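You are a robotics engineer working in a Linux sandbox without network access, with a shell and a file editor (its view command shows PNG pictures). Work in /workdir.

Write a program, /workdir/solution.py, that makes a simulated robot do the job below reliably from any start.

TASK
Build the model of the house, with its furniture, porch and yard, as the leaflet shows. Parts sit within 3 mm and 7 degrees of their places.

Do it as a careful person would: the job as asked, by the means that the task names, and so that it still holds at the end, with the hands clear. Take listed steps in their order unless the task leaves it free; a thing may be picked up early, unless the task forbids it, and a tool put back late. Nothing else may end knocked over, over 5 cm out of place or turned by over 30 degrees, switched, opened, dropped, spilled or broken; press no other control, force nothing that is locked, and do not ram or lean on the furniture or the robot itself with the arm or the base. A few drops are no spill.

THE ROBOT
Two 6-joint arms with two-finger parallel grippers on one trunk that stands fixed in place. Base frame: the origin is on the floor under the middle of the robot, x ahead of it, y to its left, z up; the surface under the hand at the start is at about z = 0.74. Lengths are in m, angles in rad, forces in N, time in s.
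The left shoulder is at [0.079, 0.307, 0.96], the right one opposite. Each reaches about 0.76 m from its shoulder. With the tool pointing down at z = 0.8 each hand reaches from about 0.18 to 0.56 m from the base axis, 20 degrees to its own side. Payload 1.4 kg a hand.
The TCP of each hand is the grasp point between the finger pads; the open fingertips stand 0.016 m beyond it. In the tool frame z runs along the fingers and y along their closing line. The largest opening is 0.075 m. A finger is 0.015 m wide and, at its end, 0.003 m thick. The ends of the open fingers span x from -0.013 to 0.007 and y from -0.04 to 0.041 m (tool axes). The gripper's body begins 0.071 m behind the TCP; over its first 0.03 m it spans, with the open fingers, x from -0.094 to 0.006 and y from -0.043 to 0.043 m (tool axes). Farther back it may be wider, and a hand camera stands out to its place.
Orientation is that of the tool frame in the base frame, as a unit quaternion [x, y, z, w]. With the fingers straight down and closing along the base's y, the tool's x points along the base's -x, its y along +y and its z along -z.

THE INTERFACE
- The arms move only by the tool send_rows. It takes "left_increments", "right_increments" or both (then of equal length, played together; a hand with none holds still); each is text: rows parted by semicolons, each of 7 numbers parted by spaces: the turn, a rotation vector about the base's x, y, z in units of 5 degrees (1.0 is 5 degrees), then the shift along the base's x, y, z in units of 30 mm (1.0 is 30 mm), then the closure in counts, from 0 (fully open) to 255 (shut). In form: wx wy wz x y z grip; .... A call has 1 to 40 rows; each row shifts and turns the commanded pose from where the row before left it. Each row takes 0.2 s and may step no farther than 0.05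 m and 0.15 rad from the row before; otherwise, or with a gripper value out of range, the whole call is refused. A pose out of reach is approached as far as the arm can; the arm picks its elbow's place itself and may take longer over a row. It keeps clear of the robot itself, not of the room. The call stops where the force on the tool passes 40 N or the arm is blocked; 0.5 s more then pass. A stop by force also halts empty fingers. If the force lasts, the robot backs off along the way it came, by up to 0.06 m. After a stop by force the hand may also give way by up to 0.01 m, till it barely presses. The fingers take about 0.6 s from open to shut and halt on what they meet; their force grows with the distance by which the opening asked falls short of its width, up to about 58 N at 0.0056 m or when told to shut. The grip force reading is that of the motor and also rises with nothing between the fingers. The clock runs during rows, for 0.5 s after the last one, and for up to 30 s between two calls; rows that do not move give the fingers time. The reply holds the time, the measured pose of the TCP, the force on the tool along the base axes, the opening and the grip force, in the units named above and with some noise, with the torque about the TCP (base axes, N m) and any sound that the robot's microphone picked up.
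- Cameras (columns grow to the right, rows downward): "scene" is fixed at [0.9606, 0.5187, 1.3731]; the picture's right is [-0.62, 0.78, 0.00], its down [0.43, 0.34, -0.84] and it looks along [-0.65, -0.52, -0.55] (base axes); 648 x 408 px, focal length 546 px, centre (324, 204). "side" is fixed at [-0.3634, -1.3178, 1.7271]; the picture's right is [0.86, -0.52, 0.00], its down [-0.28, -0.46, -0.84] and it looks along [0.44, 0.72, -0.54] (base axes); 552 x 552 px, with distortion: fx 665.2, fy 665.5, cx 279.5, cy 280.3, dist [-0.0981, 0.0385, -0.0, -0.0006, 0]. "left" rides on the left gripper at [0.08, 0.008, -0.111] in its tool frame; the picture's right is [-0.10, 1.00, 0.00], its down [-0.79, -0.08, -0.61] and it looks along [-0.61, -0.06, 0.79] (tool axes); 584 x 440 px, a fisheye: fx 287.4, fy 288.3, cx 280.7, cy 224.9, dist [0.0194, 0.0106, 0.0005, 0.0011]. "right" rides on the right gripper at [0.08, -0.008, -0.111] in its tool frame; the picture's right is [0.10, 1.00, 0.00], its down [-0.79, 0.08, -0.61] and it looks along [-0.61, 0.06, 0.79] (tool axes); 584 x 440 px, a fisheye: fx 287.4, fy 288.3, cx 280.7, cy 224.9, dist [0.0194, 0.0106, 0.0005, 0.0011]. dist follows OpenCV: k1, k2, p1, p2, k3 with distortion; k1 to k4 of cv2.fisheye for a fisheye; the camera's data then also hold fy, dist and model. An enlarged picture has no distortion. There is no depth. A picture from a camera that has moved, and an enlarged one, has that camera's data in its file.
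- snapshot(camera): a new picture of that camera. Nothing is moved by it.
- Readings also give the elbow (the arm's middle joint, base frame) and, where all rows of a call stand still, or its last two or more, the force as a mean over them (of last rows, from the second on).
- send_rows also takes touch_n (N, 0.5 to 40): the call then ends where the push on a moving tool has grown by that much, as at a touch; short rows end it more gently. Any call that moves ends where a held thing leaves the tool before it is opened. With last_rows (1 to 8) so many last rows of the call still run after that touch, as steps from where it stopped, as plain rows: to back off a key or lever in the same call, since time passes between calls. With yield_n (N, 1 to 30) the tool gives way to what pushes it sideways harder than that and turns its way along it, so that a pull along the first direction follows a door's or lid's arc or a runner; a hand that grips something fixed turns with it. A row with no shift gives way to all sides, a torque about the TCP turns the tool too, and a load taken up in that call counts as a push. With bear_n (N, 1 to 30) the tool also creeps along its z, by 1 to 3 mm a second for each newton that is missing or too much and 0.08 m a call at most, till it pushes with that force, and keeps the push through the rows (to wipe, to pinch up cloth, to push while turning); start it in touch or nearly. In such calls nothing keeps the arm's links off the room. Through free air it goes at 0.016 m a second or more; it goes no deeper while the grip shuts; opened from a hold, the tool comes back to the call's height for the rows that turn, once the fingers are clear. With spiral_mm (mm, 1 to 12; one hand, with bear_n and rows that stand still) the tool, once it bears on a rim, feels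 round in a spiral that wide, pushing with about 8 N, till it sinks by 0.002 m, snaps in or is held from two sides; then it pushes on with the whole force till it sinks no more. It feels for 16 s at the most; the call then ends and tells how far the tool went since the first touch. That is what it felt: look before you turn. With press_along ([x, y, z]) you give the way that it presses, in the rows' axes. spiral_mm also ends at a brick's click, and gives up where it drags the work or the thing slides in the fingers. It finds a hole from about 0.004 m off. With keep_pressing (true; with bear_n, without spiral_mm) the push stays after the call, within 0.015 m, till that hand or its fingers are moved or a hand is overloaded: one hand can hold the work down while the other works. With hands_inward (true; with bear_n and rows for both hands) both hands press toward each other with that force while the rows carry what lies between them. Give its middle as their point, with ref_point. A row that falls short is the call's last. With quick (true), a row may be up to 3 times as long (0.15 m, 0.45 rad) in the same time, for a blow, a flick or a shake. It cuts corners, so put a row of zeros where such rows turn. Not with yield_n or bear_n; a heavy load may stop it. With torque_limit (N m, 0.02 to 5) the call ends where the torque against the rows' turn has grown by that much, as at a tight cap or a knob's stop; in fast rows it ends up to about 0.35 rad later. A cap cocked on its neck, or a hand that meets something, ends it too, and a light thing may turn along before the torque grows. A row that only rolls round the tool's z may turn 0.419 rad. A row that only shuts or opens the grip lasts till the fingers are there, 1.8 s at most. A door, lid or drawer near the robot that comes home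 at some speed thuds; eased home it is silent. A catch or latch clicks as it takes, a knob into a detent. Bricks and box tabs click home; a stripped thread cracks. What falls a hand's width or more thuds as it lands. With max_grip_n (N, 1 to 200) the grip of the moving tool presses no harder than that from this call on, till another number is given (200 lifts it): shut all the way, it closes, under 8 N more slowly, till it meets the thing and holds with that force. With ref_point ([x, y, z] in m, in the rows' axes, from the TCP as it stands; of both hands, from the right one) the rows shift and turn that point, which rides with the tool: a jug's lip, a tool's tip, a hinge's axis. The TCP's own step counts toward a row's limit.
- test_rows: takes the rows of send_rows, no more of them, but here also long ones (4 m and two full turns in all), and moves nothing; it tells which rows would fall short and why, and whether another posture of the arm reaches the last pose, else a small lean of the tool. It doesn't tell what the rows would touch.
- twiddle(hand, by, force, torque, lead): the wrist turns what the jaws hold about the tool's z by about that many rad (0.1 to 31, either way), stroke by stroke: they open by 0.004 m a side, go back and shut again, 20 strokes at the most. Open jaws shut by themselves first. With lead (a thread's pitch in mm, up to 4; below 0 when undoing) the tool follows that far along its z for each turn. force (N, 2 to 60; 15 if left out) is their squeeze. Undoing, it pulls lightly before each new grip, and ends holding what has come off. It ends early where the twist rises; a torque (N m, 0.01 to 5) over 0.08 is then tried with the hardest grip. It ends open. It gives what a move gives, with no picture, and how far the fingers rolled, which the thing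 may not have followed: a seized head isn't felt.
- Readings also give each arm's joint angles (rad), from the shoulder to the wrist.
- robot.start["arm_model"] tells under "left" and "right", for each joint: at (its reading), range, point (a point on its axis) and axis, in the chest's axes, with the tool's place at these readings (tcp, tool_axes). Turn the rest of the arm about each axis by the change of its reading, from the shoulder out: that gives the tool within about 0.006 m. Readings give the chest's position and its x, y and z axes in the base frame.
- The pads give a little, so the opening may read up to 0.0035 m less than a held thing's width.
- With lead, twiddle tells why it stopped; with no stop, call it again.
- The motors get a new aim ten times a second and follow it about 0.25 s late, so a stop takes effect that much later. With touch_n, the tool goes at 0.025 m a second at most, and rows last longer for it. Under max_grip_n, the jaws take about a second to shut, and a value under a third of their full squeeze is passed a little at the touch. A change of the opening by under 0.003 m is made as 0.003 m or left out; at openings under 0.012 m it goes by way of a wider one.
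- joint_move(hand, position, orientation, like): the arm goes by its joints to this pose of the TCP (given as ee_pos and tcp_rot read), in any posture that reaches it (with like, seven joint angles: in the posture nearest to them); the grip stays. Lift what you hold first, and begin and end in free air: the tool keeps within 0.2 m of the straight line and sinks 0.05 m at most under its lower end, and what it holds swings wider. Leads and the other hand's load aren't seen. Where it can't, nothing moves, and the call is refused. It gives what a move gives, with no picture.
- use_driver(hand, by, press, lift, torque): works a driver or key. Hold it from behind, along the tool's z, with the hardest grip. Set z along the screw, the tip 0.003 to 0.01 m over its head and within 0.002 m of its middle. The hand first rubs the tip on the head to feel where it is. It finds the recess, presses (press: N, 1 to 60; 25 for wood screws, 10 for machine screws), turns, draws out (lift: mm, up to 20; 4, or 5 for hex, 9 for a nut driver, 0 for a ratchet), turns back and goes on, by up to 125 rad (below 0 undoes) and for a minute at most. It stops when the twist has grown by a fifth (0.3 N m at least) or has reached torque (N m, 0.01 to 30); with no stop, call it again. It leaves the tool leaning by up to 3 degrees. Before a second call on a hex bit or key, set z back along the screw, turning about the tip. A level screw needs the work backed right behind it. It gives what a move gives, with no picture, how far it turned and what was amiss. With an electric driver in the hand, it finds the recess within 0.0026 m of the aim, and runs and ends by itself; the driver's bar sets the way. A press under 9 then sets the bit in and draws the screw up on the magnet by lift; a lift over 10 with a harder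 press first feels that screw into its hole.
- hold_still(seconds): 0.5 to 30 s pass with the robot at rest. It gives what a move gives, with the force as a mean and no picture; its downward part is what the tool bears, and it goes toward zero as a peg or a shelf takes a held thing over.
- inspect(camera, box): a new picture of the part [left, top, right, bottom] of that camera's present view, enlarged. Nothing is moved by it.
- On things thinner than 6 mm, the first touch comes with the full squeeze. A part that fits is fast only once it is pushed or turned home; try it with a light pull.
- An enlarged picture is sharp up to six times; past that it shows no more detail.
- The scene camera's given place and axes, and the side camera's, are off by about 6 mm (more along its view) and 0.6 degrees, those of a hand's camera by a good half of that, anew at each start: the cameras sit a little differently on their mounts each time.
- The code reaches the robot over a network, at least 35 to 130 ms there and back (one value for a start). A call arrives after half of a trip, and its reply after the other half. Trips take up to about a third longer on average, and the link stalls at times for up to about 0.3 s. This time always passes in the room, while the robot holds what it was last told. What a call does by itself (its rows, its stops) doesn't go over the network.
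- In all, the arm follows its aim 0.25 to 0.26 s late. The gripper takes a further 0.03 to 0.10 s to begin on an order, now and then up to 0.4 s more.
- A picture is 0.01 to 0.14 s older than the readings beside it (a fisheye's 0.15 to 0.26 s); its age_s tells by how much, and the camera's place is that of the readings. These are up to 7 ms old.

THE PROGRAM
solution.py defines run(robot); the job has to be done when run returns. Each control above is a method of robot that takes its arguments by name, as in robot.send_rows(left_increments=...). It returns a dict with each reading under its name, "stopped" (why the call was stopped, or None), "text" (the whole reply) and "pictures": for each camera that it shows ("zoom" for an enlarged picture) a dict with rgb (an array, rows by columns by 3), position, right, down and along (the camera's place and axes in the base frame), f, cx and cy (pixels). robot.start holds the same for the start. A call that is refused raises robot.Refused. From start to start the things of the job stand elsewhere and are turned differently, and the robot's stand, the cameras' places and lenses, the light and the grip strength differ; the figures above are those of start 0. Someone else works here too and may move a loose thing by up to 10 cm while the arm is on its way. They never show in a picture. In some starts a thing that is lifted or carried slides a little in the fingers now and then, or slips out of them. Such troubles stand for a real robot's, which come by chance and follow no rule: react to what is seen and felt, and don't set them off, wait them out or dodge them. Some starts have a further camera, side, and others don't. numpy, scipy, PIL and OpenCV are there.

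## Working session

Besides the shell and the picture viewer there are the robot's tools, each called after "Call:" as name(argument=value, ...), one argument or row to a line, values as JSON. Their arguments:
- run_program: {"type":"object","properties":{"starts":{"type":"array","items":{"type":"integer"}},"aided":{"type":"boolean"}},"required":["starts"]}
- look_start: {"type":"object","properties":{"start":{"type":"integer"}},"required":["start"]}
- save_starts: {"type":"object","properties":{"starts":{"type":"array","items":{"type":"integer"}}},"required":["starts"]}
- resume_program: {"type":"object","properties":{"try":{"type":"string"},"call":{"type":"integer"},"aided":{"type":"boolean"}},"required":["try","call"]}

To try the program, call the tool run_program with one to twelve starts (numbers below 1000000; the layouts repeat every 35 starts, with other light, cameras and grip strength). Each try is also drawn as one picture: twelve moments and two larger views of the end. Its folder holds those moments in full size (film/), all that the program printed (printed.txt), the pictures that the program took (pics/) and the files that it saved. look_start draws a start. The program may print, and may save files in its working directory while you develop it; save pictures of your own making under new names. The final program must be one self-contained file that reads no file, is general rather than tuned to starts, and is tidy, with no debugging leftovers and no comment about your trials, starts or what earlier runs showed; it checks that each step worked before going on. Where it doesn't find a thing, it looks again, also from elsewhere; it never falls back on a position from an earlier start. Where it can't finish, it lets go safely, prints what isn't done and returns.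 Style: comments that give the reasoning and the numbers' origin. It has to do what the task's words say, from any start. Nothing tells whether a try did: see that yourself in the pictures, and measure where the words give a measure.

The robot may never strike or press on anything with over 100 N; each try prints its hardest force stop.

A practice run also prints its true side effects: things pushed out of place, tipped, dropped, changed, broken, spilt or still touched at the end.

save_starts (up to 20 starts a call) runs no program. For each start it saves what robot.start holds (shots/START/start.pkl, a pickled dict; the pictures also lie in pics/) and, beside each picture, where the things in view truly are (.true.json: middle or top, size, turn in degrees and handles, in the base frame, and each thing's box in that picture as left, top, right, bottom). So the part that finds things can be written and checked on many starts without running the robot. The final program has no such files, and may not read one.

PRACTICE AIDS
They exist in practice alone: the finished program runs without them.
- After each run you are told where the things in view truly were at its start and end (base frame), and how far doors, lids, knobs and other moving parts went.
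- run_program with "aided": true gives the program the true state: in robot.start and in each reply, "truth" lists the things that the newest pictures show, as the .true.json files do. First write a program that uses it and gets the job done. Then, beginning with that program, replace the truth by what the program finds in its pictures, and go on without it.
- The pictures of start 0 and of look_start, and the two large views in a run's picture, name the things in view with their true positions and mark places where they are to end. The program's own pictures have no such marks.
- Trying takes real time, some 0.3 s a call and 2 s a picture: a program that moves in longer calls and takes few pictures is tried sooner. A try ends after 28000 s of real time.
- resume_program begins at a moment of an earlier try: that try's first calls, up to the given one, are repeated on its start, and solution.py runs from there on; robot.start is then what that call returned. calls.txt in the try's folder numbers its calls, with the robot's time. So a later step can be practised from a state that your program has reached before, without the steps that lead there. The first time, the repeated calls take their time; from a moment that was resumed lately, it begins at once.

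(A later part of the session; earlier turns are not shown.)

View /workdir/v/a.png

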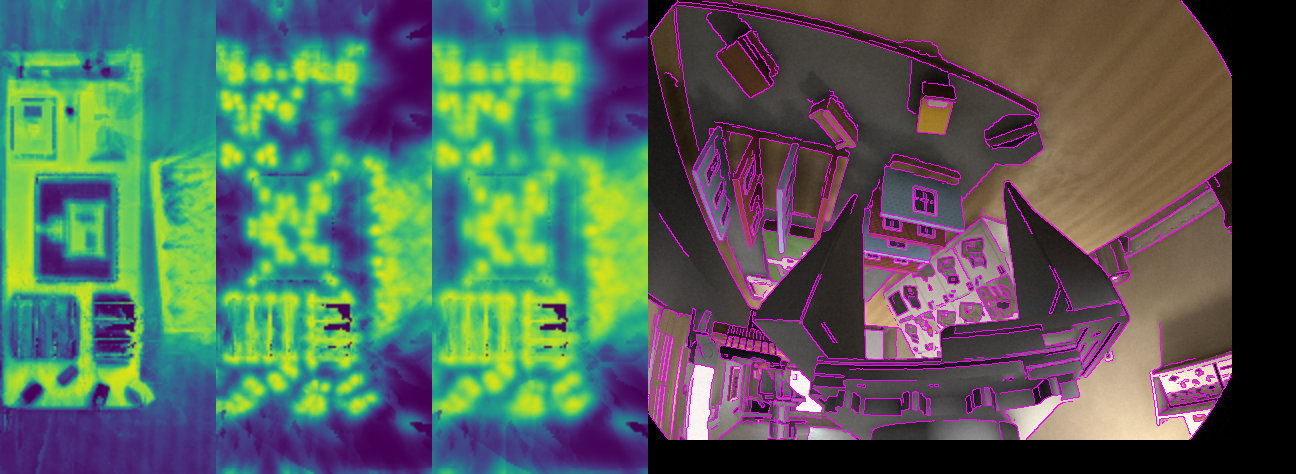

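```bash
cd /workdir/dev; wc -l *.py mk; cat mk; cat a_geom.py b_parts.py
```

```text
   280 a_geom.py
   172 b_parts.py
   309 c_arm.py
   195 d_fit.py
   182 e_find.py
     4 ed.py
   218 f_plan.py
   210 g_eyes.py
     3 n.py
    54 ntools.py
     9 u1.py
    38 u2.py
    17 u3.py
    57 u4.py
    15 u5.py
    23 u6.py
     4 u7.py
     4 v1.py
    18 v2.py
    22 v3.py
    11 v4.py
     9 v5.py
    13 v6.py
    24 v7.py
    15 v8.py
    19 v9.py
    19 w1.py
     5 w2.py
    86 z_log.py
     8 z_run.py
     2 mk
  2045 total
#!/bin/sh
cd /workdir/dev; cat a_geom.py b_parts.py c_arm.py d_fit.py e_find.py f_plan.py g_eyes.py $(ls h_build.py 2>/dev/null) z_log.py ${1:-z_run.py} > ../solution.py; python3 -m pyflakes ../solution.py 2>/dev/null; python3 -c "exec(compile(open('../solution.py').read(),'s','exec'),{'__name__':'sol'})"
import functools
import itertools

import cv2
import numpy as np
from scipy.optimize import linear_sum_assignment
from scipy.sparse.csgraph import dijkstra
from scipy.spatial import ConvexHull
from scipy.spatial.transform import Rotation

MM = 1e-3
DEG = np.pi / 180
X, Y, Z = np.eye(3)
RANDOM = np.random.default_rng(0)


class Trouble(Exception):
    """A step didn't work out; the builder takes stock and tries again."""


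# ----------------------------------------------------------------------------------------------
# Poses are 4 x 4 matrices, or stacks of them. A change of pose is six numbers: a turn, a shift.
# ----------------------------------------------------------------------------------------------

def turn(vector):
    vector = np.array(vector, float)
    if vector.ndim == 1:
        return cv2.Rodrigues(vector)[0]
    return Rotation.from_rotvec(vector.reshape(-1, 3)).as_matrix().reshape(*vector.shape, 3)


def about(axis, radians):
    """The rotation about x, y or z (0, 1, 2)."""
    i, j = (axis + 1) % 3, (axis + 2) % 3
    R = np.zeros(np.shape(radians) + (3, 3))
    R[..., axis, axis] = 1
    R[..., i, i] = R[..., j, j] = np.cos(radians)
    R[..., j, i] = np.sin(radians)
    R[..., i, j] = -R[..., j, i]
    return R


def pose(R=np.eye(3), p=(0, 0, 0)):
    T = np.zeros(np.broadcast_shapes(np.shape(R)[:-2], np.shape(p)[:-1]) + (4, 4))
    T[..., :3, :3], T[..., :3, 3], T[..., 3, 3] = R, p, 1
    return T


def at(x=0, y=0, z=0, yaw=0):
    """An upright pose from millimetres and degrees."""
    return pose(about(2, np.multiply(yaw, DEG)), np.stack(np.broadcast_arrays(x, y, z), -1) * MM)


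def inv(T):
    R = T[..., :3, :3].swapaxes(-1, -2)
    return pose(R, -(R @ T[..., :3, 3:])[..., 0])


def apply(T, points):
    points = np.asarray(points)
    if points.ndim == 1:
        return T[..., :3, :3] @ points + T[..., :3, 3]
    return points @ T[..., :3, :3].swapaxes(-1, -2) + T[..., None, :3, 3]


def shifted(T, shift):
    return pose(T[..., :3, :3], T[..., :3, 3] + shift)


def nudged(T, change):
    """T turned about its own origin and shifted, both in the outer axes."""
    return pose(turn(change[..., :3]) @ T[..., :3, :3], T[..., :3, 3] + change[..., 3:])


def difference(T, origin):
    """The change that nudges origin to T."""
    R = T[..., :3, :3] @ origin[..., :3, :3].swapaxes(-1, -2)
    turns = Rotation.from_matrix(R.reshape(-1, 3, 3)).as_rotvec().reshape(R.shape[:-1])
    return np.concatenate([turns, T[..., :3, 3] - origin[..., :3, 3]], -1)


def length(v):
    return np.sqrt(np.einsum('...i,...i', v, v))


def unit(v):
    return v / np.maximum(length(v), 1e-12)[..., None]


def angle(a, b):
    return np.arccos(np.clip((a * b).sum(-1), -1, 1))


def six(turn_deg, shift_mm):
    """Sizes for a change of pose, each given once for all axes or three times."""
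    return np.r_[np.broadcast_to(turn_deg, 3) * DEG, np.broadcast_to(shift_mm, 3) * MM]


def spread(turn_deg, shift_mm):
    """The covariance of a pose from its standard deviations."""
    return np.diag(six(turn_deg, shift_mm) ** 2)


# ----------------------------------------------------------------------------------------------
# Shapes: unions of convex solids plus painted lines. They are written in mm and kept in metres.
# ----------------------------------------------------------------------------------------------

class Solid:
    """The convex hull of some points, in one colour."""

    def __init__(self, points, colour=None):
        points = np.array(points, float) * MM
        hull = ConvexHull(points)
        same = np.abs(hull.equations[:, None] - hull.equations).max(2) < 1e-6
        first, face_of = np.unique(same.argmax(1), return_inverse=True)
        self.colour = colour
        self.planes = hull.equations[first]
        self.corners = points[hull.vertices]
        self.triangles = points[hull.simplices]
        self.edges = [(*points[list({*hull.simplices[i]} & {*hull.simplices[j]})], *self.planes[face_of[[i, j]], :3])
                      for i, neighbours in enumerate(hull.neighbors) for j in neighbours
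                      if j > i and face_of[i] != face_of[j]]


def rectangle(x, y, z, centre=(0, 0)):
    return [(centre[0] + a * x / 2, centre[1] + b * y / 2, z) for a, b in ((-1, -1), (1, -1), (1, 1), (-1, 1))]


def circle(diameter, z, centre=(0, 0), n=16):
    angles = np.arange(n) * 2 * np.pi / n
    return [(centre[0] + diameter / 2 * np.cos(a), centre[1] + diameter / 2 * np.sin(a), z) for a in angles]


def box(x, y, z, colour=None):
    """A box from its two ends along each axis; a single number is a width about zero."""
    spans = [(-s / 2, s / 2) if np.isscalar(s) else s for s in (x, y, z)]
    return Solid(list(itertools.product(*spans)), colour)


def lathe(rings, colour=None, centre=(0, 0), n=16):
    """A round solid from its (diameter, height) pairs."""
    return Solid([p for diameter, z in rings for p in circle(diameter, z, centre, n)], colour)


def outline(points, normal=Z, closed=True):
    """Painted lines or the rim of a hole, on a face with this normal."""
    points = np.array(points, float) * MM
    ends = zip(points, np.roll(points, -1, 0)) if closed else itertools.pairwise(points)
    return [(a, b, normal, normal) for a, b in ends]


class Shape:
    """patches are (low corner, high corner, colour): boxes within which the surface is painted over."""

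    def __init__(self, solids, lines=(), patches=()):
        self.solids, self.patches = solids, patches
        self.corners = np.vstack([s.corners for s in solids])
        self.low, self.high = self.corners.min(0), self.corners.max(0)
        self.middle = (self.low + self.high) / 2
        self.radius = length(self.corners - self.middle).max()
        self.planes = np.vstack([s.planes for s in solids])
        self.first = np.cumsum([0] + [len(s.planes) for s in solids[:-1]])
        edges = [e for s in solids for e in s.edges]
        self.edges = np.array(edges + list(lines))
        self.painted = np.arange(len(self.edges)) >= len(edges)

    def distance(self, points):
        """Signed distance of points; beyond corners it is on the small, safe side."""
        heights = self.planes[:, :3] @ points.T + self.planes[:, 3:]
        return np.min([part.max(0) for part in np.split(heights, self.first[1:])], 0)

    def cast(self, origin, rays):
        """Where origin + t * ray first meets the shape: t, or inf for a miss."""
        slope = rays @ self.planes[:, :3].T
        slope[np.abs(slope) < 1e-12] = 1e-12
        t = -(self.planes[:, :3] @ origin + self.planes[:, 3]) / slope
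        enter = np.maximum.reduceat(np.where(slope < 0, t, -np.inf), self.first, axis=1)
        leave = np.minimum.reduceat(np.where(slope > 0, t, np.inf), self.first, axis=1)
        return np.where((enter > leave) | (enter < 0), np.inf, enter).min(1)

    def colours(self, points):
        """The name of the colour at each of these points of the surface."""
        heights = np.maximum.reduceat(points @ self.planes[:, :3].T + self.planes[:, 3], self.first, axis=1)
        names = np.array([s.colour for s in self.solids], object)[np.abs(heights).argmin(1)]
        for low, high, colour in self.patches:
            names[np.all((points / MM > low) & (points / MM < high), 1)] = colour
        return names

    @functools.cache
    def edge_samples(self, spacing):
        """Points along the edges: place, direction, the two faces' normals and 'is painted'."""
        a, b = self.edges[:, 0], self.edges[:, 1]
        count = np.round(length(b - a) / spacing).astype(int).clip(length(b - a) > 0.3 * spacing, None)
        which = np.repeat(np.arange(len(a)), count)
        along = np.concatenate([(np.arange(n) + 0.5) / max(n, 1) for n in count])
        points = a[which] + along[:, None] * (b - a)[which]
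        n1, n2, painted = self.edges[which, 2], self.edges[which, 3], self.painted[which]
        # Where two solids join flush there is no edge to be seen: the face runs on beyond it.
        keep = np.ones(len(points), bool)
        for n, m in ((n1, n2), (n2, n1)):
            beyond = points + 0.2 * MM * unit(m - n * (m * n).sum(1, keepdims=True))
            keep &= (self.distance(beyond - 0.05 * MM * n) > 0) | (self.distance(beyond + 0.05 * MM * n) < 0)
        keep |= painted | (self.colours(points + 0.1 * MM * n1) != self.colours(points - 0.1 * MM * (n1 + n2)))
        return tuple(v[keep] for v in (points, unit(b - a)[which], n1, n2, painted))

    def seen_edges(self, eye, spacing):
        """The edge points that show from eye, were nothing in the way: place and direction."""
        points, along, n1, n2, painted = self.edge_samples(2.0 ** np.round(np.log2(spacing)))
        sight = unit(eye - points)
        c1, c2 = (n1 * sight).sum(1), (n2 * sight).sum(1)
        crease = (np.minimum(c1, c2) > 0) & ((n1 * n2).sum(1) < 0.8)
        ok = np.where(painted, c1 > 0.15, (c1 * c2 < 0) | crease) & (np.abs((along * sight).sum(1)) < 0.97)
        ok[ok] = self.cast(eye, -sight[ok]) > length(eye - points[ok]) - 0.3 * MM
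        return points[ok], along[ok]

    @functools.cache
    def skin(self, spacing):
        """The corners, and points all over the surface."""
        points = []
        for a, b, c in np.vstack([s.triangles for s in self.solids]):
            n = int(np.ceil(2 * max(length(e) for e in (b - a, c - a, c - b)) / spacing))
            i, j = np.nonzero(np.add.outer(np.arange(n + 1), np.arange(n + 1)) <= n)
            points.append(a + np.outer(i / n, b - a) + np.outer(j / n, c - a))
        points = np.vstack([self.corners] + points)
        points = points[self.distance(points) > -0.1 * MM]
        # Of each cell the point is kept that stands out most.
        points = points[np.argsort(-length(points - self.middle))]
        return points[np.unique(np.floor((points - self.middle) / spacing), axis=0, return_index=True)[1]]


class Body:
    """Something with a pose: a part, a fixture, a hand or a camera. It rides on its parent, if any."""

    def __init__(self, shape, local, parent=None):
        self.shape, self.local, self.parent = shape, local, parent

    @property
    def T(self):
        return self.parent.T @ self.local if self.parent else self.local

    @property
    def middle(self):
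        return apply(self.T, self.shape.middle)

    def lineage(self):
        return [self] + (self.parent.lineage() if self.parent else [])

    def attach(self, parent, T=None):
        """Ride on another parent from now on, standing at T or where it is."""
        T = self.T if T is None else T
        self.parent, self.local = parent, inv(parent.T) @ T if parent else T

    def cast(self, origin, rays):
        """As Shape.cast for unit rays in the outer frame; those that pass wide are sorted out first."""
        T, t = self.T, np.full(len(rays), np.inf)
        offset = apply(T, self.shape.middle) - origin
        near = offset @ offset - np.maximum(rays @ offset, 0) ** 2 < self.shape.radius ** 2
        if near.any():
            t[near] = self.shape.cast((origin - T[:3, 3]) @ T[:3, :3], rays[near] @ T[:3, :3])
        return t


def gaps(points, radii, bodies, far=0.02):
    """How far balls about these points stay from the bodies, told up to far."""
    flat = np.ascontiguousarray(points.reshape(-1, 3).T)
    radii = np.broadcast_to(radii, points.shape[:-1]).ravel()
    result = np.full(len(radii), far)
    if len(radii):
        low, high = flat - (radii + far), flat + (radii + far)
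        lowest, highest = low.min(1), high.max(1)
        for body in bodies:
            T = body.T
            corners = apply(T, body.shape.corners)
            first, last = corners.min(0), corners.max(0)
            if np.all((lowest < last) & (highest > first)):
                near = np.flatnonzero(np.all((low < last[:, None]) & (high > first[:, None]), 0))
                for chunk in np.array_split(near, len(near) // 4000 + 1):
                    distance = body.shape.distance((flat[:, chunk].T - T[:3, 3]) @ T[:3, :3])
                    result[chunk] = np.minimum(result[chunk], distance - radii[chunk])
    return result.reshape(points.shape[:-1])


# ----------------------------------------------------------------------------------------------
# The kit. All sizes were measured in enlarged pictures. A part's origin lies in the plane on
# which it comes to sit; its peg is below that. The front of the house is toward -y.
# ----------------------------------------------------------------------------------------------

PEG = 7.5         # mm; every peg, tab and plinth is about this long
MAT = 9           # mm; the mat's thickness
LAWN = 22         # mm; the base's thickness
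TABLE_TOP = 0.74  # from the task's text; the arms are calibrated to the kit, so it needn't be exact


def peg(x, y, colour='tan', top=0, depth=PEG):
    """Pegs and holes both have 1 mm chamfers, so a peg finds its hole from 2 mm off."""
    return Solid(rectangle(x, y, top) + rectangle(x, y, 1 - depth) + rectangle(x - 2, y - 2, -depth), colour)


def storey_lines(z, y):
    """A storey's beige floor and the rims of its four wall slots."""
    return [line for s in (-1, 1) for size, centre in (((116.6, 8.5), (0, y + 52 * s)), ((8.5, 63), (72 * s, y)))
            for line in outline(rectangle(*size, z, centre))]


def base_shape():
    lines = storey_lines(0, 28)
    for x, y, centre in ((154.4, 114.4, (0, 28)), (46.6, 20.6, (-28, 40)), (24.6, 46.6, (32, 28)),
                         (12.5, 12.5, (-19, -52)), (12.5, 12.5, (19, -52)), (14.3, 7.3, (88, -70))):
        lines += outline(rectangle(x, y, 0, centre))
    for centre in ((-101, -66), (108, 62)):
        lines += outline(circle(10, 0, centre, 8))
    for s in (-1, 1):
        lines += outline([(32.1 * s, -29, 0), (32.1 * s, -68.2, 0), (11 * s, -68.2, 0), (11 * s, -100, 0)], Z, False)
    return Shape([box(260, 200, (-LAWN, 0), 'green')], lines,
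                 [((-131, -101, -23), (131, 101, -1), None), ((-77, -29, -1), (77, 85, 1), 'beige'),
                  ((-32, -100, -1), (32, -29, 1), None)])


def wall_shape(long, colour, panes, door=0):
    """panes are the windows' (middle, width); door is the width of a doorway or French window."""
    frames = [(x - w / 2, x + w / 2, 20, 50) for x, w in panes] + [(-door / 2, door / 2, 2, 48)] * (door > 0)
    lines = [line for a, b, low, high in frames for s in (-1, 1)
             for line in outline([(a, 3 * s, low), (b, 3 * s, low), (b, 3 * s, high), (a, 3 * s, high)], Y * s)]
    patches = [((a - 3, -4, low - 3), (b + 3, 4, high + 3), None) for a, b, low, high in frames]
    return Shape([box(150 if long else 96, 6, (0, 62), colour), peg(114 if long else 60, 6)], lines, patches)


def roof_shape():
    slabs = [Solid([(x, s * y, z) for x in (-86.5, 86.5) for y, z in ((0, 46), (0, 42.4), (69.5, 1.5), (67.9, -1))], 'slate')
             for s in (-1, 1)]
    return Shape(slabs + [Solid(rectangle(156, 126, 0) + [(-78, 0, 41), (78, 0, 41)], 'blue'),
                          box(24, 24, (30, 71.5), 'chimney'),
                          Solid(rectangle(136, 96, 0) + rectangle(131, 91, -PEG), 'tan')],
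                 outline(circle(11.7, 71.5, n=8)))


def tray_shape():
    """The mat with the two wall racks and the strip for the small parts, which are fixed on it."""
    holders = [box((x - a / 2, x + a / 2), (y - b / 2, y + b / 2), (0, 12), 'tan')
               for x, y, a, b in ((-62.5, 250, 165, 140), (110, 252.5, 84, 165), (10, -390, 300, 31))]
    return Shape([box((-175, 185), 900, (-MAT, 0), 'grey')] + holders)


class Kind:
    """A sort of part.

    turns: how many ways round it fits its seat. depth: how far (mm) it sinks into it.
    holds: (point to pinch, closing axis, width, cost); a hold nearer the middle costs less.
    """
    PINCH = 9 * MM  # the fingers pinch this far beyond the TCP

    def __init__(self, name, shape, turns, holds, depth=PEG, stands=True):
        self.name, self.shape, self.holds, self.depth, self.stands = name, shape, holds, depth * MM, stands
        self.turns = at(yaw=np.arange(turns) * 360 / turns)

    def grasps(self):
        """The tool's poses in the part's frame that keep the hand clear of it; their widths and costs."""
        poses, widths, costs = [], [], []
        for point, axis, width, cost in self.holds:
            for closing in (axis, -axis):
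                along = -Z if abs(axis[2]) < 0.5 else Y
                R = np.c_[np.cross(closing, along), closing, along] @ about(1, np.arange(0, 360, 10) * DEG)
                tools = pose(R, np.multiply(point, MM) - self.PINCH * R[:, :, 2])
                body = [Body(self.shape, np.eye(4))]
                wide = gaps(apply(tools, hand_points(width * MM + 12 * MM)), HAND_RADII, body).min(1)
                shut = gaps(apply(tools, hand_points(width * MM + 2 * MM)), 0, body).min(1)
                tools = tools[(wide > 0) & (shut > 0)]
                poses, widths, costs = poses + list(tools), widths + [width * MM] * len(tools), costs + [cost] * len(tools)
        return np.array(poses), np.array(widths), np.array(costs)

    def rests(self):
        """The ways it can stand or lie on a level top, the upright one first."""
        hull = ConvexHull(self.shape.corners)
        centre = np.average([s.corners.mean(0) for s in self.shape.solids], 0,
                            [ConvexHull(s.corners).volume for s in self.shape.solids])
        normals = [-Z]
        for plane in hull.equations:
            foot = centre - plane[:3] * (plane[:3] @ centre + plane[3] + 0.02 * MM)
            balanced = (hull.equations[:, :3] @ foot + hull.equations[:, 3]).max() < 0
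            if balanced and all(angle(self.turns[:, :3, :3] @ plane[:3], n).min() > 12 * DEG for n in normals):
                normals.append(plane[:3])
        rotations = [Rotation.align_vectors([-Z], [n])[0].as_matrix() for n in normals]
        return [pose(R, -(R @ self.shape.middle) * (1, 1, 0) - Z * (self.shape.corners @ R[2]).min()) for R in rotations]


def wall_kind(name, long, colour, panes, door=0):
    end = 75 if long else 48
    holds = [((x, 0, 46), Y, 6, x / 50) for x in np.arange(0, end - 15, 14 if long else 13)]
    # For a wall that lies flat: across its height, at an end where there is no tab.
    holds += [((end - 9, y, 31), Z, 62, 3) for y in (-2.5, 2.5)]
    return Kind(name, wall_shape(long, colour, panes, door), 2, holds, stands=False)


SOFA = Kind('sofa', Shape([peg(44, 18, 'sofa'), box(49.6, 24, (0, 10.7), 'sofa'), box(49.6, (5, 12), (10.7, 21.5), 'sofa'),
                           box((-24.8, -19.8), (-12, 5), (10.7, 15.6), 'sofa'), box((19.8, 24.8), (-12, 5), (10.7, 15.6), 'sofa')]),
            1, [((0, 0, 9), Y, 24, 0.3), ((0, 1, 9.5), X, 49.6, 0), ((0, 7, 12), X, 49.6, 1), ((0, -5, 6), X, 49.6, 1)])
TABLE = Kind('table', Shape([peg(22, 44), box(24, 46, (0, 2), 'rug'), box(25.6, 49.4, (13, 21.7), 'brown'),
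                             box(18, (-18, -14), (2, 13), 'brown'), box(18, (14, 18), (2, 13), 'brown')]),
             2, [((0, 0, 18), X, 25.6, 0), ((0, 0, 18), Y, 49.4, 0.3), ((6, 0, 17), Y, 49.4, 1)])
BED = Kind('bed', Shape([peg(24, 42), box(27.6, (-23.8, 21), (0, 11.6), 'yellow'), box(27.6, (21, 24.5), (0, 21.3), 'brown'),
                         box(18, (10, 19), (11.6, 15), 'white')]),
           1, [((0, 0, 9), X, 27.6, 0), ((0, 0.3, 9), Y, 48.3, 0.3), ((-7, 0.3, 7), Y, 48.3, 1), ((7, 0.3, 7), Y, 48.3, 1)])
DOOR_WALL = wall_kind('doorway wall', True, 'brick', ((-48, 22), (48, 22)), 20)
LONG_BRICK = wall_kind('long brick wall', True, 'brick', ((-52, 16), (52, 16)), 40)
SHORT_BRICK = wall_kind('short brick wall', False, 'brick', ((-22, 18), (22, 18)))
LONG_BLUE = wall_kind('long blue wall', True, 'blue', ((-48, 18), (0, 18), (48, 18)))
SHORT_BLUE = wall_kind('short blue wall', False, 'blue', ((0, 24),))
COLUMN = Kind('column', Shape([Solid(rectangle(8, 8, 56) + rectangle(10, 10, 55) + rectangle(10, 10, -7) + rectangle(8, 8, -8), 'white')]),
              4, [((0, 0, 36), X, 10, 0), ((0, 0, 46), X, 10, 0.3), ((0, 0, 4), X, 10, 2)], 8, False)
PORCH = Kind('porch roof', Shape([box(58, 30, (0, 13), 'white'), Solid(rectangle(58, 30, 13) + [(0, -15, 25), (0, 15, 25)], 'grey')],
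                                 [line for x in (-19, 19) for line in outline(rectangle(13, 13, 0, (x, 0)), -Z)]),
             2, [((0, 0, 11), Y, 30, 0), ((0, 0, 9.5), X, 58, 0.7), ((0, 7, 7), X, 58, 1.5)], 7)
SIGN = Kind('sign', Shape([peg(12, 5, 'tan', 16, 8), box(36, 5.4, (16, 40), 'red')]),
            2, [((0, 0, 28), Y, 5.4, 0), ((0, 0, 30), X, 36, 1), ((0, 1.5, 28), X, 36, 2), ((0, 0, 0), X, 12, 2)], 8, False)
TREE = Kind('tree', Shape([lathe(((6, -8), (8, -7), (8, 12)), 'trunk', n=12),
                           lathe(((14, 12), (26, 16), (25, 36), (18, 50), (4, 58)), 'leaf')]),
            16, [((0, 0, 28), X, 25.5, 0), ((0, 0, 1), X, 8, 2)], 8, False)
POT = Kind('chimney pot', Shape([lathe(((8, -6.5), (10, -5.5), (10, 0)), 'orange', n=12), lathe(((14.7, 0), (14.9, 20)), 'orange')]),
           16, [((0, 0, 11), X, 14.8, 0)], 6.5, False)
FLOOR = Kind('upper floor', Shape([box(158, 118, (0, 11), 'white'), box(21.8, 31.8, (11, 60.8), 'white'),
                                   Solid(rectangle(136, 96, 0) + rectangle(131, 91, -PEG), 'tan')],
                                  storey_lines(11, 0) + outline(rectangle(136, 96, 11)) + outline(rectangle(26.5, 44.4, 11, (42, 0))),
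                                  [((-68, -48, 10), (68, 48, 12), 'beige'), ((28, -23, 10), (56, 23, 12), None)]),
             1, [((0, 0, 42), X, 21.8, 0), ((0, 0, 42), Y, 31.6, 0)])
ROOF = Kind('roof', roof_shape(), 2, [((0, 0, 59), X, 24, 0), ((0, 0, 59), Y, 24, 0)])
BASE = Kind('lawn base', base_shape(), 1, [])
TRAY = Kind('mat', tray_shape(), 1, [])

# The leaflet's steps: the part, what it is put on, and where on that.
STEPS = ((SOFA, BASE, at(-28, 40)), (TABLE, BASE, at(32, 28)),
         (DOOR_WALL, BASE, at(0, -24)), (LONG_BRICK, BASE, at(0, 80)),
         (SHORT_BRICK, BASE, at(72, 28, 0, 90)), (SHORT_BRICK, BASE, at(-72, 28, 0, -90)),
         (COLUMN, BASE, at(-19, -52)), (COLUMN, BASE, at(19, -52)), (PORCH, BASE, at(0, -52, 49)),
         (SIGN, BASE, at(88, -70)), (TREE, BASE, at(-101, -66)), (TREE, BASE, at(108, 62)),
         (FLOOR, BASE, at(0, 28, 62)), (BED, FLOOR, at(42, 0, 11)),
         (LONG_BLUE, FLOOR, at(0, -52, 11)), (LONG_BLUE, FLOOR, at(0, 52, 11)),
         (SHORT_BLUE, FLOOR, at(72, 0, 11, 90)), (SHORT_BLUE, FLOOR, at(-72, 0, 11, -90)),
         (ROOF, FLOOR, at(0, 0, 73)), (POT, ROOF, at(0, 0, 71.5)))

# The holders on the mat: the kinds that fit each, and where they stand in it.
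SLOTS = ([((DOOR_WALL, LONG_BRICK, LONG_BLUE), at(x, 250, 12, 90)) for x in (-130, -85, -40, 5)]
         + [((SHORT_BRICK, SHORT_BLUE), at(110, y, 12)) for y in (185, 230, 275, 320)]
         + [((kind,), at(x, -390, 12, 90)) for kind, x in
            ((SIGN, -120), (COLUMN, -70), (TREE, -15), (POT, 35), (TREE, 85), (COLUMN, 140))])

# Before its walls are told apart, the mat is fitted with a plain wall in each rack's slot.
LOADED_TRAY = Shape(TRAY.shape.solids + [Solid(apply(T, kinds[0].shape.solids[0].corners) / MM) for kinds, T in SLOTS[:8]])

# The leaflet leans back beyond the mat's far edge; this wedge holds it with room to spare.
LEAFLET = Shape([Solid([(x, y, z) for y in (-330, 310) for x, z in ((195, -MAT), (300, 280), (450, 280), (450, -MAT))])])
```

```bash
cd /workdir/dev; cat c_arm.py
```

```text
# ----------------------------------------------------------------------------------------------
# The arms. Link lengths are those of robot.start["arm_model"]; the locked third joint is left out.
# ----------------------------------------------------------------------------------------------

SIDES = {'left': 1, 'right': -1}
DOWN = np.diag([-1.0, 1.0, -1.0])       # the tool pointing straight down
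WRIST = np.array([-0.044, 0, -0.1663])  # where the last two axes meet, in the tool's frame
# The joints' ranges less 0.08 rad, since the controller cuts rows short 0.04 rad before the ends.
# The elbow also keeps 0.3 rad from straight (0.24), where the arm gets weak and unsteady.
LOWEST = np.array([-1.4, -1.45, 0.55, -1.45, 0.3, -1.98])
HIGHEST = np.array([1.9, 1.98, 2.85, 1.45, 2.84, 1.98])
LEVERS = np.array([0.45, 0.45, 0.35, 0.25, 0.2, 0.12])  # about how far the hand's parts go per radian
WIDEST = 0.075
PARKED = np.array([-0.6, -0.05, 1.85, 1.3, np.pi / 2, 0])  # an idle arm waits high up, out to its own side

# A finger's sections, measured with the other hand's camera: height above the TCP, front and back
# along the tool's x, and the outer face's distance from half the opening.
FINGER = np.array(((-15.2, 6.4, -4, 3), (-4, 7, -15, 5), (7, 7, -25, 6.8), (16, 7, -33, 9.3), (25, 7, -41, 13.3),
                   (42, 7, -57, 20.4), (52, 7, -86.3, 24.5), (60, 7, -92, 24.5)))


def finger_ring(h, opening=0, count=2):
    """Points round a finger at height h. Its inner face leans by 3 degrees, so it pinches with its end."""
    front, back, outer = (np.interp(h, FINGER[:, 0], column) for column in FINGER.T[1:])
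    return np.array([(x, opening / 2 + y, -h) for x in np.linspace(front, back, count) for y in (0.049 * (h + 16), outer)])


def finger_solids(opening, sections=len(FINGER)):
    return [Solid(np.vstack([finger_ring(h, opening) for h in pair]) * (1, side, 1))
            for side in (-1, 1) for pair in itertools.pairwise(FINGER[:sections, 0])]


RAIL = Shape([box((-100, 7), 124, (-92, -56))])


@functools.cache
def hand_shape(opening):
    """Fingers (opening in mm), rail, wrist, and the camera on its stalk."""
    return Shape(finger_solids(opening) + RAIL.solids + [lathe(((58, -92), (66, -220)), None, (-44, 0), 8),
                                                         box((-15, 80), 24, (-131, -117)), box((68, 94), 40, (-125, -99))])


def hand_balls():
    """The hand as balls (x, y, z, radius, side of the finger), with more margin away from the tips."""
    balls = [(x, y * side, z, 1 + 0.04 * (h + 15), side) for side in (-1, 1)
             for h, count in ((-15.2, 3), (-10, 4), (-4, 5), (2, 5), (9, 5), (17, 5), (27, 5), (39, 6), (52, 7))
             for x, y, z in finger_ring(h, 0, count)]
    balls += [(x, y, -77, 20, 0) for x in (-86, -60, -34, -8) for y in (-50, -25, 0, 25, 50)]
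    balls += [(-44, 0, z, 38, 0) for z in (-110, -140, -170, -200)]
    balls += [(x, 0, -123, 15, 0) for x in (5, 25, 45, 62)] + [(80, 0, -111, 25, 0)]
    balls = np.array(balls)
    return balls[:, :3] * MM, balls[:, 3] * MM, balls[:, 4:] * Y / 2


HAND_POINTS, HAND_RADII, HAND_SLIDES = hand_balls()


def hand_points(opening):
    return HAND_POINTS + HAND_SLIDES * np.asarray(opening)[..., None, None]


# The upper arm, forearm and wrist link in their joints' frames, as shapes and as rows of balls.
LINK_SHAPES = [Shape([box(*spans)]) for spans in ((70, 80, (-40, 300)), ((-40, 285), 76, (-35, 95)), (80, 80, (-110, 35)))]
LINK_POINTS = [np.linspace(a, b, n) * MM for a, b, n in (((0, 0, 130), (0, 0, 264), 3), ((30, 0, 55), (245, 0, 55), 5),
                                                         ((0, 0, -20), (0, 0, -74), 2))]
LINK_RADIUS = 0.055
# The robot's own platform and shoulders, as far as test_rows keeps a hand from them.
TRUNK = [Body(Shape([box((-200, 156), 1040, (700, 866))]), np.eye(4))] + [
    Body(Shape([lathe(((146, 860), (146, 1015)), None, (60, y), 12)]), np.eye(4)) for y in (-300, 300)]


def link_frames(side, q, stretch=np.zeros(3)):
    """The frames of the six joints and of the tool."""
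    q, s = np.moveaxis(q, -1, 0), np.moveaxis(stretch, -1, 0)[..., None]
    steps = ((2, -side * q[0], (0.06, 0.3 * side, 0.96)),
             (1, q[1], 0.02 * X + s[0] * Y),
             (1, q[2] - np.pi / 2, (0.264 + s[1]) * Z),
             (1, q[3] - np.pi / 2, (0.245 + s[2]) * X + 0.06 * Z),
             (0, side * (q[4] - np.pi / 2), -0.074 * Z),
             (2, side * q[5], (0, 0, 0)))
    frames = list(itertools.accumulate((pose(about(axis, radians), shift) for axis, radians, shift in steps), np.matmul))
    return frames + [frames[-1] @ pose(DOWN, -DOWN @ WRIST)]


def joints_for(side, T):
    """Joint angles for a tool pose. Out of reach, the elbow's angle comes out below its range."""
    x, y, z = np.moveaxis(apply(T, WRIST) - (0.06, 0.3 * side, 0.96), -1, 0)
    azimuth = np.arctan2(y, x)
    M = about(2, -azimuth) @ T[..., :3, :3] @ DOWN
    pitch, roll = np.arctan2(M[..., 0, 2], M[..., 2, 2]), np.arctan2(M[..., 1, 0], M[..., 1, 1])
    swing = -np.arcsin(np.clip(M[..., 1, 2], -1, 1))
    r, z = np.hypot(x, y) - 0.02 + 0.074 * np.sin(pitch), z + 0.074 * np.cos(pitch)
    upper, fore = 0.264, np.hypot(0.245, 0.06)
    bend = np.arccos(np.clip((r * r + z * z - upper ** 2 - fore ** 2) / (2 * upper * fore), -1, 1))
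    shoulder = np.arctan2(r, z) - np.arctan2(fore * np.sin(bend), upper + fore * np.cos(bend))
    elbow = bend + np.arctan2(0.06, 0.245)
    return np.stack([-side * azimuth, shoulder, elbow, pitch + np.pi - shoulder - elbow,
                     side * swing + np.pi / 2, side * roll], -1)


def slack(q):
    """How far (rad) the nearest joint is from the end of its range; negative beyond it."""
    return np.minimum(q - LOWEST, HIGHEST - q).min(-1)


def read_tool(reply, name):
    return pose(Rotation.from_quat(reply[name + '_tcp_rot']).as_matrix(), reply[name + '_ee_pos'])


def read_joints(reply, name):
    """The joint angles come rounded to 1 mrad; the TCP's place, good to 0.1 mm, sharpens them."""
    q = np.delete(reply[name + '_joint angles'], 2)
    tools = link_frames(SIDES[name], q + np.vstack([np.zeros(6), 1e-5 * np.eye(6)]))[-1]
    weights = 1 / six(0.035, 0.06)
    J = difference(tools[1:], tools[0]).T / 1e-5 * weights[:, None]
    return q + np.linalg.solve(J.T @ J + np.eye(6) / 0.3e-3 ** 2, J.T @ (difference(read_tool(reply, name), tools[0]) * weights))


def camera_pose(picture):
    u, _, v = np.linalg.svd(np.c_[picture['right'], picture['down'], picture['along']])
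    return pose(u @ v, picture['position'])


class Calibration:
    """Where a hand's camera truly is for given joint readings: a Kalman filter fed by the pictures.

    The unknowns: the stand of the arm, the joints' zeros, their sag under the arm's weight, their
    play, three link lengths, the camera's mount, and a drift that is forgotten as the joints move.
    """
    STAND, ZERO, SAG, PLAY, LINKS, MOUNT, DRIFT = (slice(a, b) for a, b in itertools.pairwise((0, 6, 12, 18, 24, 27, 33, 39)))
    WANDER = 0.08 * DEG
    NOISE = spread(0.03, 0.12)

    def __init__(self, side, mount, q):
        self.side, self.mount, self.q = side, mount, q
        self.state, self.play = np.zeros(39), np.zeros(6)
        self.covariance = np.diag(np.r_[
            six((1.2, 1.2, 2), (25, 25, 8)), np.full(6, 2.0) * DEG, np.r_[0, 0.1, 0.15, 0.8, 0.8, 0] * DEG,
            np.full(6, 0.08) * DEG, np.full(3, 1.5) * MM, six(0.5, 3.5), np.full(6, self.WANDER)] ** 2)

    def follow(self, q):
        """Take note of a new reading."""
        step = q - self.q
        self.play = np.clip(self.play + step / (0.12 * DEG), -1, 1)
        keep = np.ones(39)
        keep[self.DRIFT] = np.exp(-np.abs(step) / 0.05 - length(step) / 0.5 - 0.02)
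        self.state *= keep
        self.covariance = self.covariance * np.outer(keep, keep) + np.diag((1 - keep ** 2) * self.WANDER ** 2)
        self.q = q

    def weights(self, q):
        """The torque (N m) of the links' weight at each joint, with guessed masses: only its course matters."""
        frames = link_frames(self.side, q)
        masses = ((1.0, (0, 0, 0.13)), (1.0, (0.12, 0, 0.05)), (0.45, (0, 0, -0.05)), (0.4, (0, 0, -0.02)), (0.7, (0, 0, -0.08)))
        loads = [(mass, apply(frame, centre)) for (mass, centre), frame in zip(masses, frames[1:6])]
        torques = np.zeros(q.shape)
        for j in range(1, 5):
            axis = frames[j][..., :3, 1] if j < 4 else frames[j][..., :3, 0] * self.side
            arm = sum(mass * (centre - frames[j][..., :3, 3]) for mass, centre in loads[j - 1:])
            torques[..., j] = 9.81 * (arm[..., 0] * axis[..., 1] - arm[..., 1] * axis[..., 0])
        return torques

    def frames(self, q, s):
        """The true frames of the links and, last, of the camera, were the unknowns s."""
        true = q + s[..., self.ZERO] + s[..., self.SAG] * self.weights(q) + s[..., self.PLAY] * self.play + s[..., self.DRIFT]
        shoulder = at(60, 300 * self.side, 960)
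        stand = nudged(shoulder, s[..., self.STAND]) @ inv(shoulder)
        frames = link_frames(self.side, true, s[..., self.LINKS])
        return [stand @ frame for frame in (*frames[1:4], frames[-1] @ (self.mount @ nudged(np.eye(4), s[..., self.MOUNT])))]

    def predict(self):
        """The camera's pose now, its covariance, and its derivatives by the unknowns."""
        poses = self.frames(self.q, self.state + np.vstack([np.zeros(39), 1e-5 * np.eye(39)]))[-1]
        J = difference(poses[1:], poses[0]).T / 1e-5
        return poses[0], J @ self.covariance @ J.T + self.NOISE, J

    def learn(self, seen, covariance):
        """Take over the pose and covariance that a fit made of the prediction."""
        T, expected, J = self.predict()
        gain = self.covariance @ J.T @ np.linalg.inv(expected)
        self.state += gain @ difference(seen, T)
        self.covariance -= gain @ (expected - covariance) @ gain.T
        self.covariance = (self.covariance + self.covariance.T) / 2


class Arm:
    """One arm: where it truly is, what it holds, and how it is moved."""
    # About how far (rad) each joint stays behind its command by friction, seen in slow sweeps.
    DEAD_BAND = np.array([2, 6, 4, 6, 5, 4]) * 1e-3

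    def __init__(self, robot, name):
        self.robot, self.name, self.side = robot, name, SIDES[name]
        self.q = self.aim = self.home = read_joints(robot.start, name)
        mount = inv(read_tool(robot.start, name)) @ camera_pose(robot.start['pictures'][name])
        self.calibration = Calibration(self.side, mount, self.q)
        self.hand = Body(None, inv(mount))
        self.grip, self.load, self.other, self.trend = 0, None, None, np.zeros(6)
        self.take_reading(robot.start)

    def take_reading(self, reply):
        self.q, self.opening = read_joints(reply, self.name), reply[self.name + '_opening']
        self.calibration.follow(self.q)
        self.hand.shape = hand_shape(round(self.opening / MM))
        self.update()

    def update(self):
        """A new body for the camera, so that older pictures keep the pose they were taken from."""
        *links, camera = self.calibration.frames(self.q, self.calibration.state)
        self.hand.parent = self.camera = Body(None, camera)
        self.links = [Body(shape, T) for shape, T in zip(LINK_SHAPES, links)]

    @property
    def parked(self):
        return np.allclose(self.aim, PARKED, atol=0.02)

    def cameras(self, q):
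        """The true pose of the camera at these readings."""
        return self.calibration.frames(q, self.calibration.state)[-1]

    def tool(self, q):
        return self.cameras(q) @ self.hand.local

    def joints(self, T, rounds=3):
        """The readings at which the tool truly stands at T."""
        q = joints_for(self.side, T)
        for _ in range(rounds):
            q = joints_for(self.side, link_frames(self.side, q)[-1] @ inv(self.tool(q)) @ T)
        return q

    def bodies(self, q=None, opening=None):
        """The links and the hand, as they are or as they would be."""
        if q is None:
            return self.links + [self.hand]
        *links, camera = self.calibration.frames(q, self.calibration.state)
        return [Body(shape, T) for shape, T in zip([*LINK_SHAPES, hand_shape(round(opening / MM))], [*links, camera @ self.hand.local])]

    def clearance(self, q, opening, obstacles, load=None):
        """How far the arm, and a load given as points in the tool's frame, stay from the obstacles."""
        *links, camera = self.calibration.frames(q, self.calibration.state)
        tool, hand = camera @ self.hand.local, hand_points(opening)
        checks = [(apply(tool, hand), HAND_RADII, obstacles + TRUNK),
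                  (np.concatenate([apply(T, points) for T, points in zip(links, LINK_POINTS)], 1), LINK_RADIUS, obstacles),
                  # The controller keeps the hand off the trunk by its own readings.
                  (apply(link_frames(self.side, q)[-1], hand), HAND_RADII - 3 * MM, TRUNK)]
        if load is not None:
            checks.append((apply(tool, load), 0, obstacles + TRUNK))
        return np.min([gaps(*check).min(1) for check in checks], 0)

    def send(self, aims, rest=1, **options):
        """Lead the command through these joint angles, a row each, and then rest some rows."""
        tools = link_frames(self.side, np.vstack([self.aim, *aims] + [aims[-1]] * rest))[-1]
        rows = [' '.join(f'{v:.5f}' for v in step) + f' {self.grip}' for step in difference(tools[1:], tools[:-1]) / six(5, 30)]
        self.trend = np.where(np.abs(aims[-1] - self.aim) > 1e-4, np.sign(aims[-1] - [self.aim, *aims][-2]), self.trend)
        self.aim = aims[-1]
        for start in range(0, len(rows), 40):
            reply = self.robot.send_rows(**{self.name + '_increments': ';'.join(rows[start:start + 40])}, **options)
            self.take_reading(reply)
            self.other.take_reading(reply)
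            # After a stop, or a row that fell short, the command is back where the arm is.
            if reply['stopped'] or 'out of reach' in reply['text']:
                self.aim = self.q
                raise Trouble(f"the {self.name} arm stopped: {reply['stopped'] or 'a pose was out of reach'}")

    def follow(self, path, speed=0.04):
        """Go along a line of joint angles, at speed metres a row, setting off and arriving gently."""
        path = np.vstack([self.aim, path])
        legs = np.diff(path, axis=0)
        # A row may turn the tool by 0.15 rad at most.
        rows = np.r_[0, np.cumsum(np.maximum(np.abs(legs) @ LEVERS / speed, np.abs(legs).sum(1) / 0.14) + 1e-9)]
        count = int(np.ceil(rows[-1])) + 2
        pace = np.minimum(1, np.minimum(np.arange(1, count + 1), np.arange(count, 0, -1)) / 2)
        marks = np.cumsum(pace) / pace.sum() * rows[-1]
        self.send(np.array([np.interp(marks, rows, column) for column in path.T]).T)

    def glide(self, goal, speed=0.015):
        """Take the tool to goal in a straight line."""
        start = self.hand.T
        self.follow(self.joints(nudged(start, np.linspace(0, 1, 7)[1:, None] * difference(goal, start))), speed)

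    def nudge(self, goal):
        """A small step by what the readings still lack; a joint that turns back is helped over its dead band."""
        lack = self.joints(goal) - self.q
        lack[np.abs(lack) * LEVERS < 0.15 * MM] = 0
        aim = self.aim + lack + 1.2 * self.DEAD_BAND * np.sign(lack) * (lack * self.trend < 0)
        self.send([(self.aim + aim) / 2, aim])

    def settle(self, goal, point, sideways, vertical):
        """Nudge until this point of the tool's frame is that near its place. Says whether it is."""
        for tries in range(9):
            error = apply(self.hand.T, point) - apply(goal, point)
            if length(error[:2]) < sideways and abs(error[2]) < vertical:
                return True
            if tries < 8:
                self.nudge(goal)
        return False

    def set_opening(self, opening):
        """Takes effect with the next move."""
        self.grip = int(round(255 * (1 - min(opening, WIDEST) / WIDEST)))

    def open(self, opening):
        self.set_opening(opening)
        self.send([self.aim])

    def shut(self, force):
        self.grip = 255
        self.send([self.aim], rest=3, max_grip_n=force)
```

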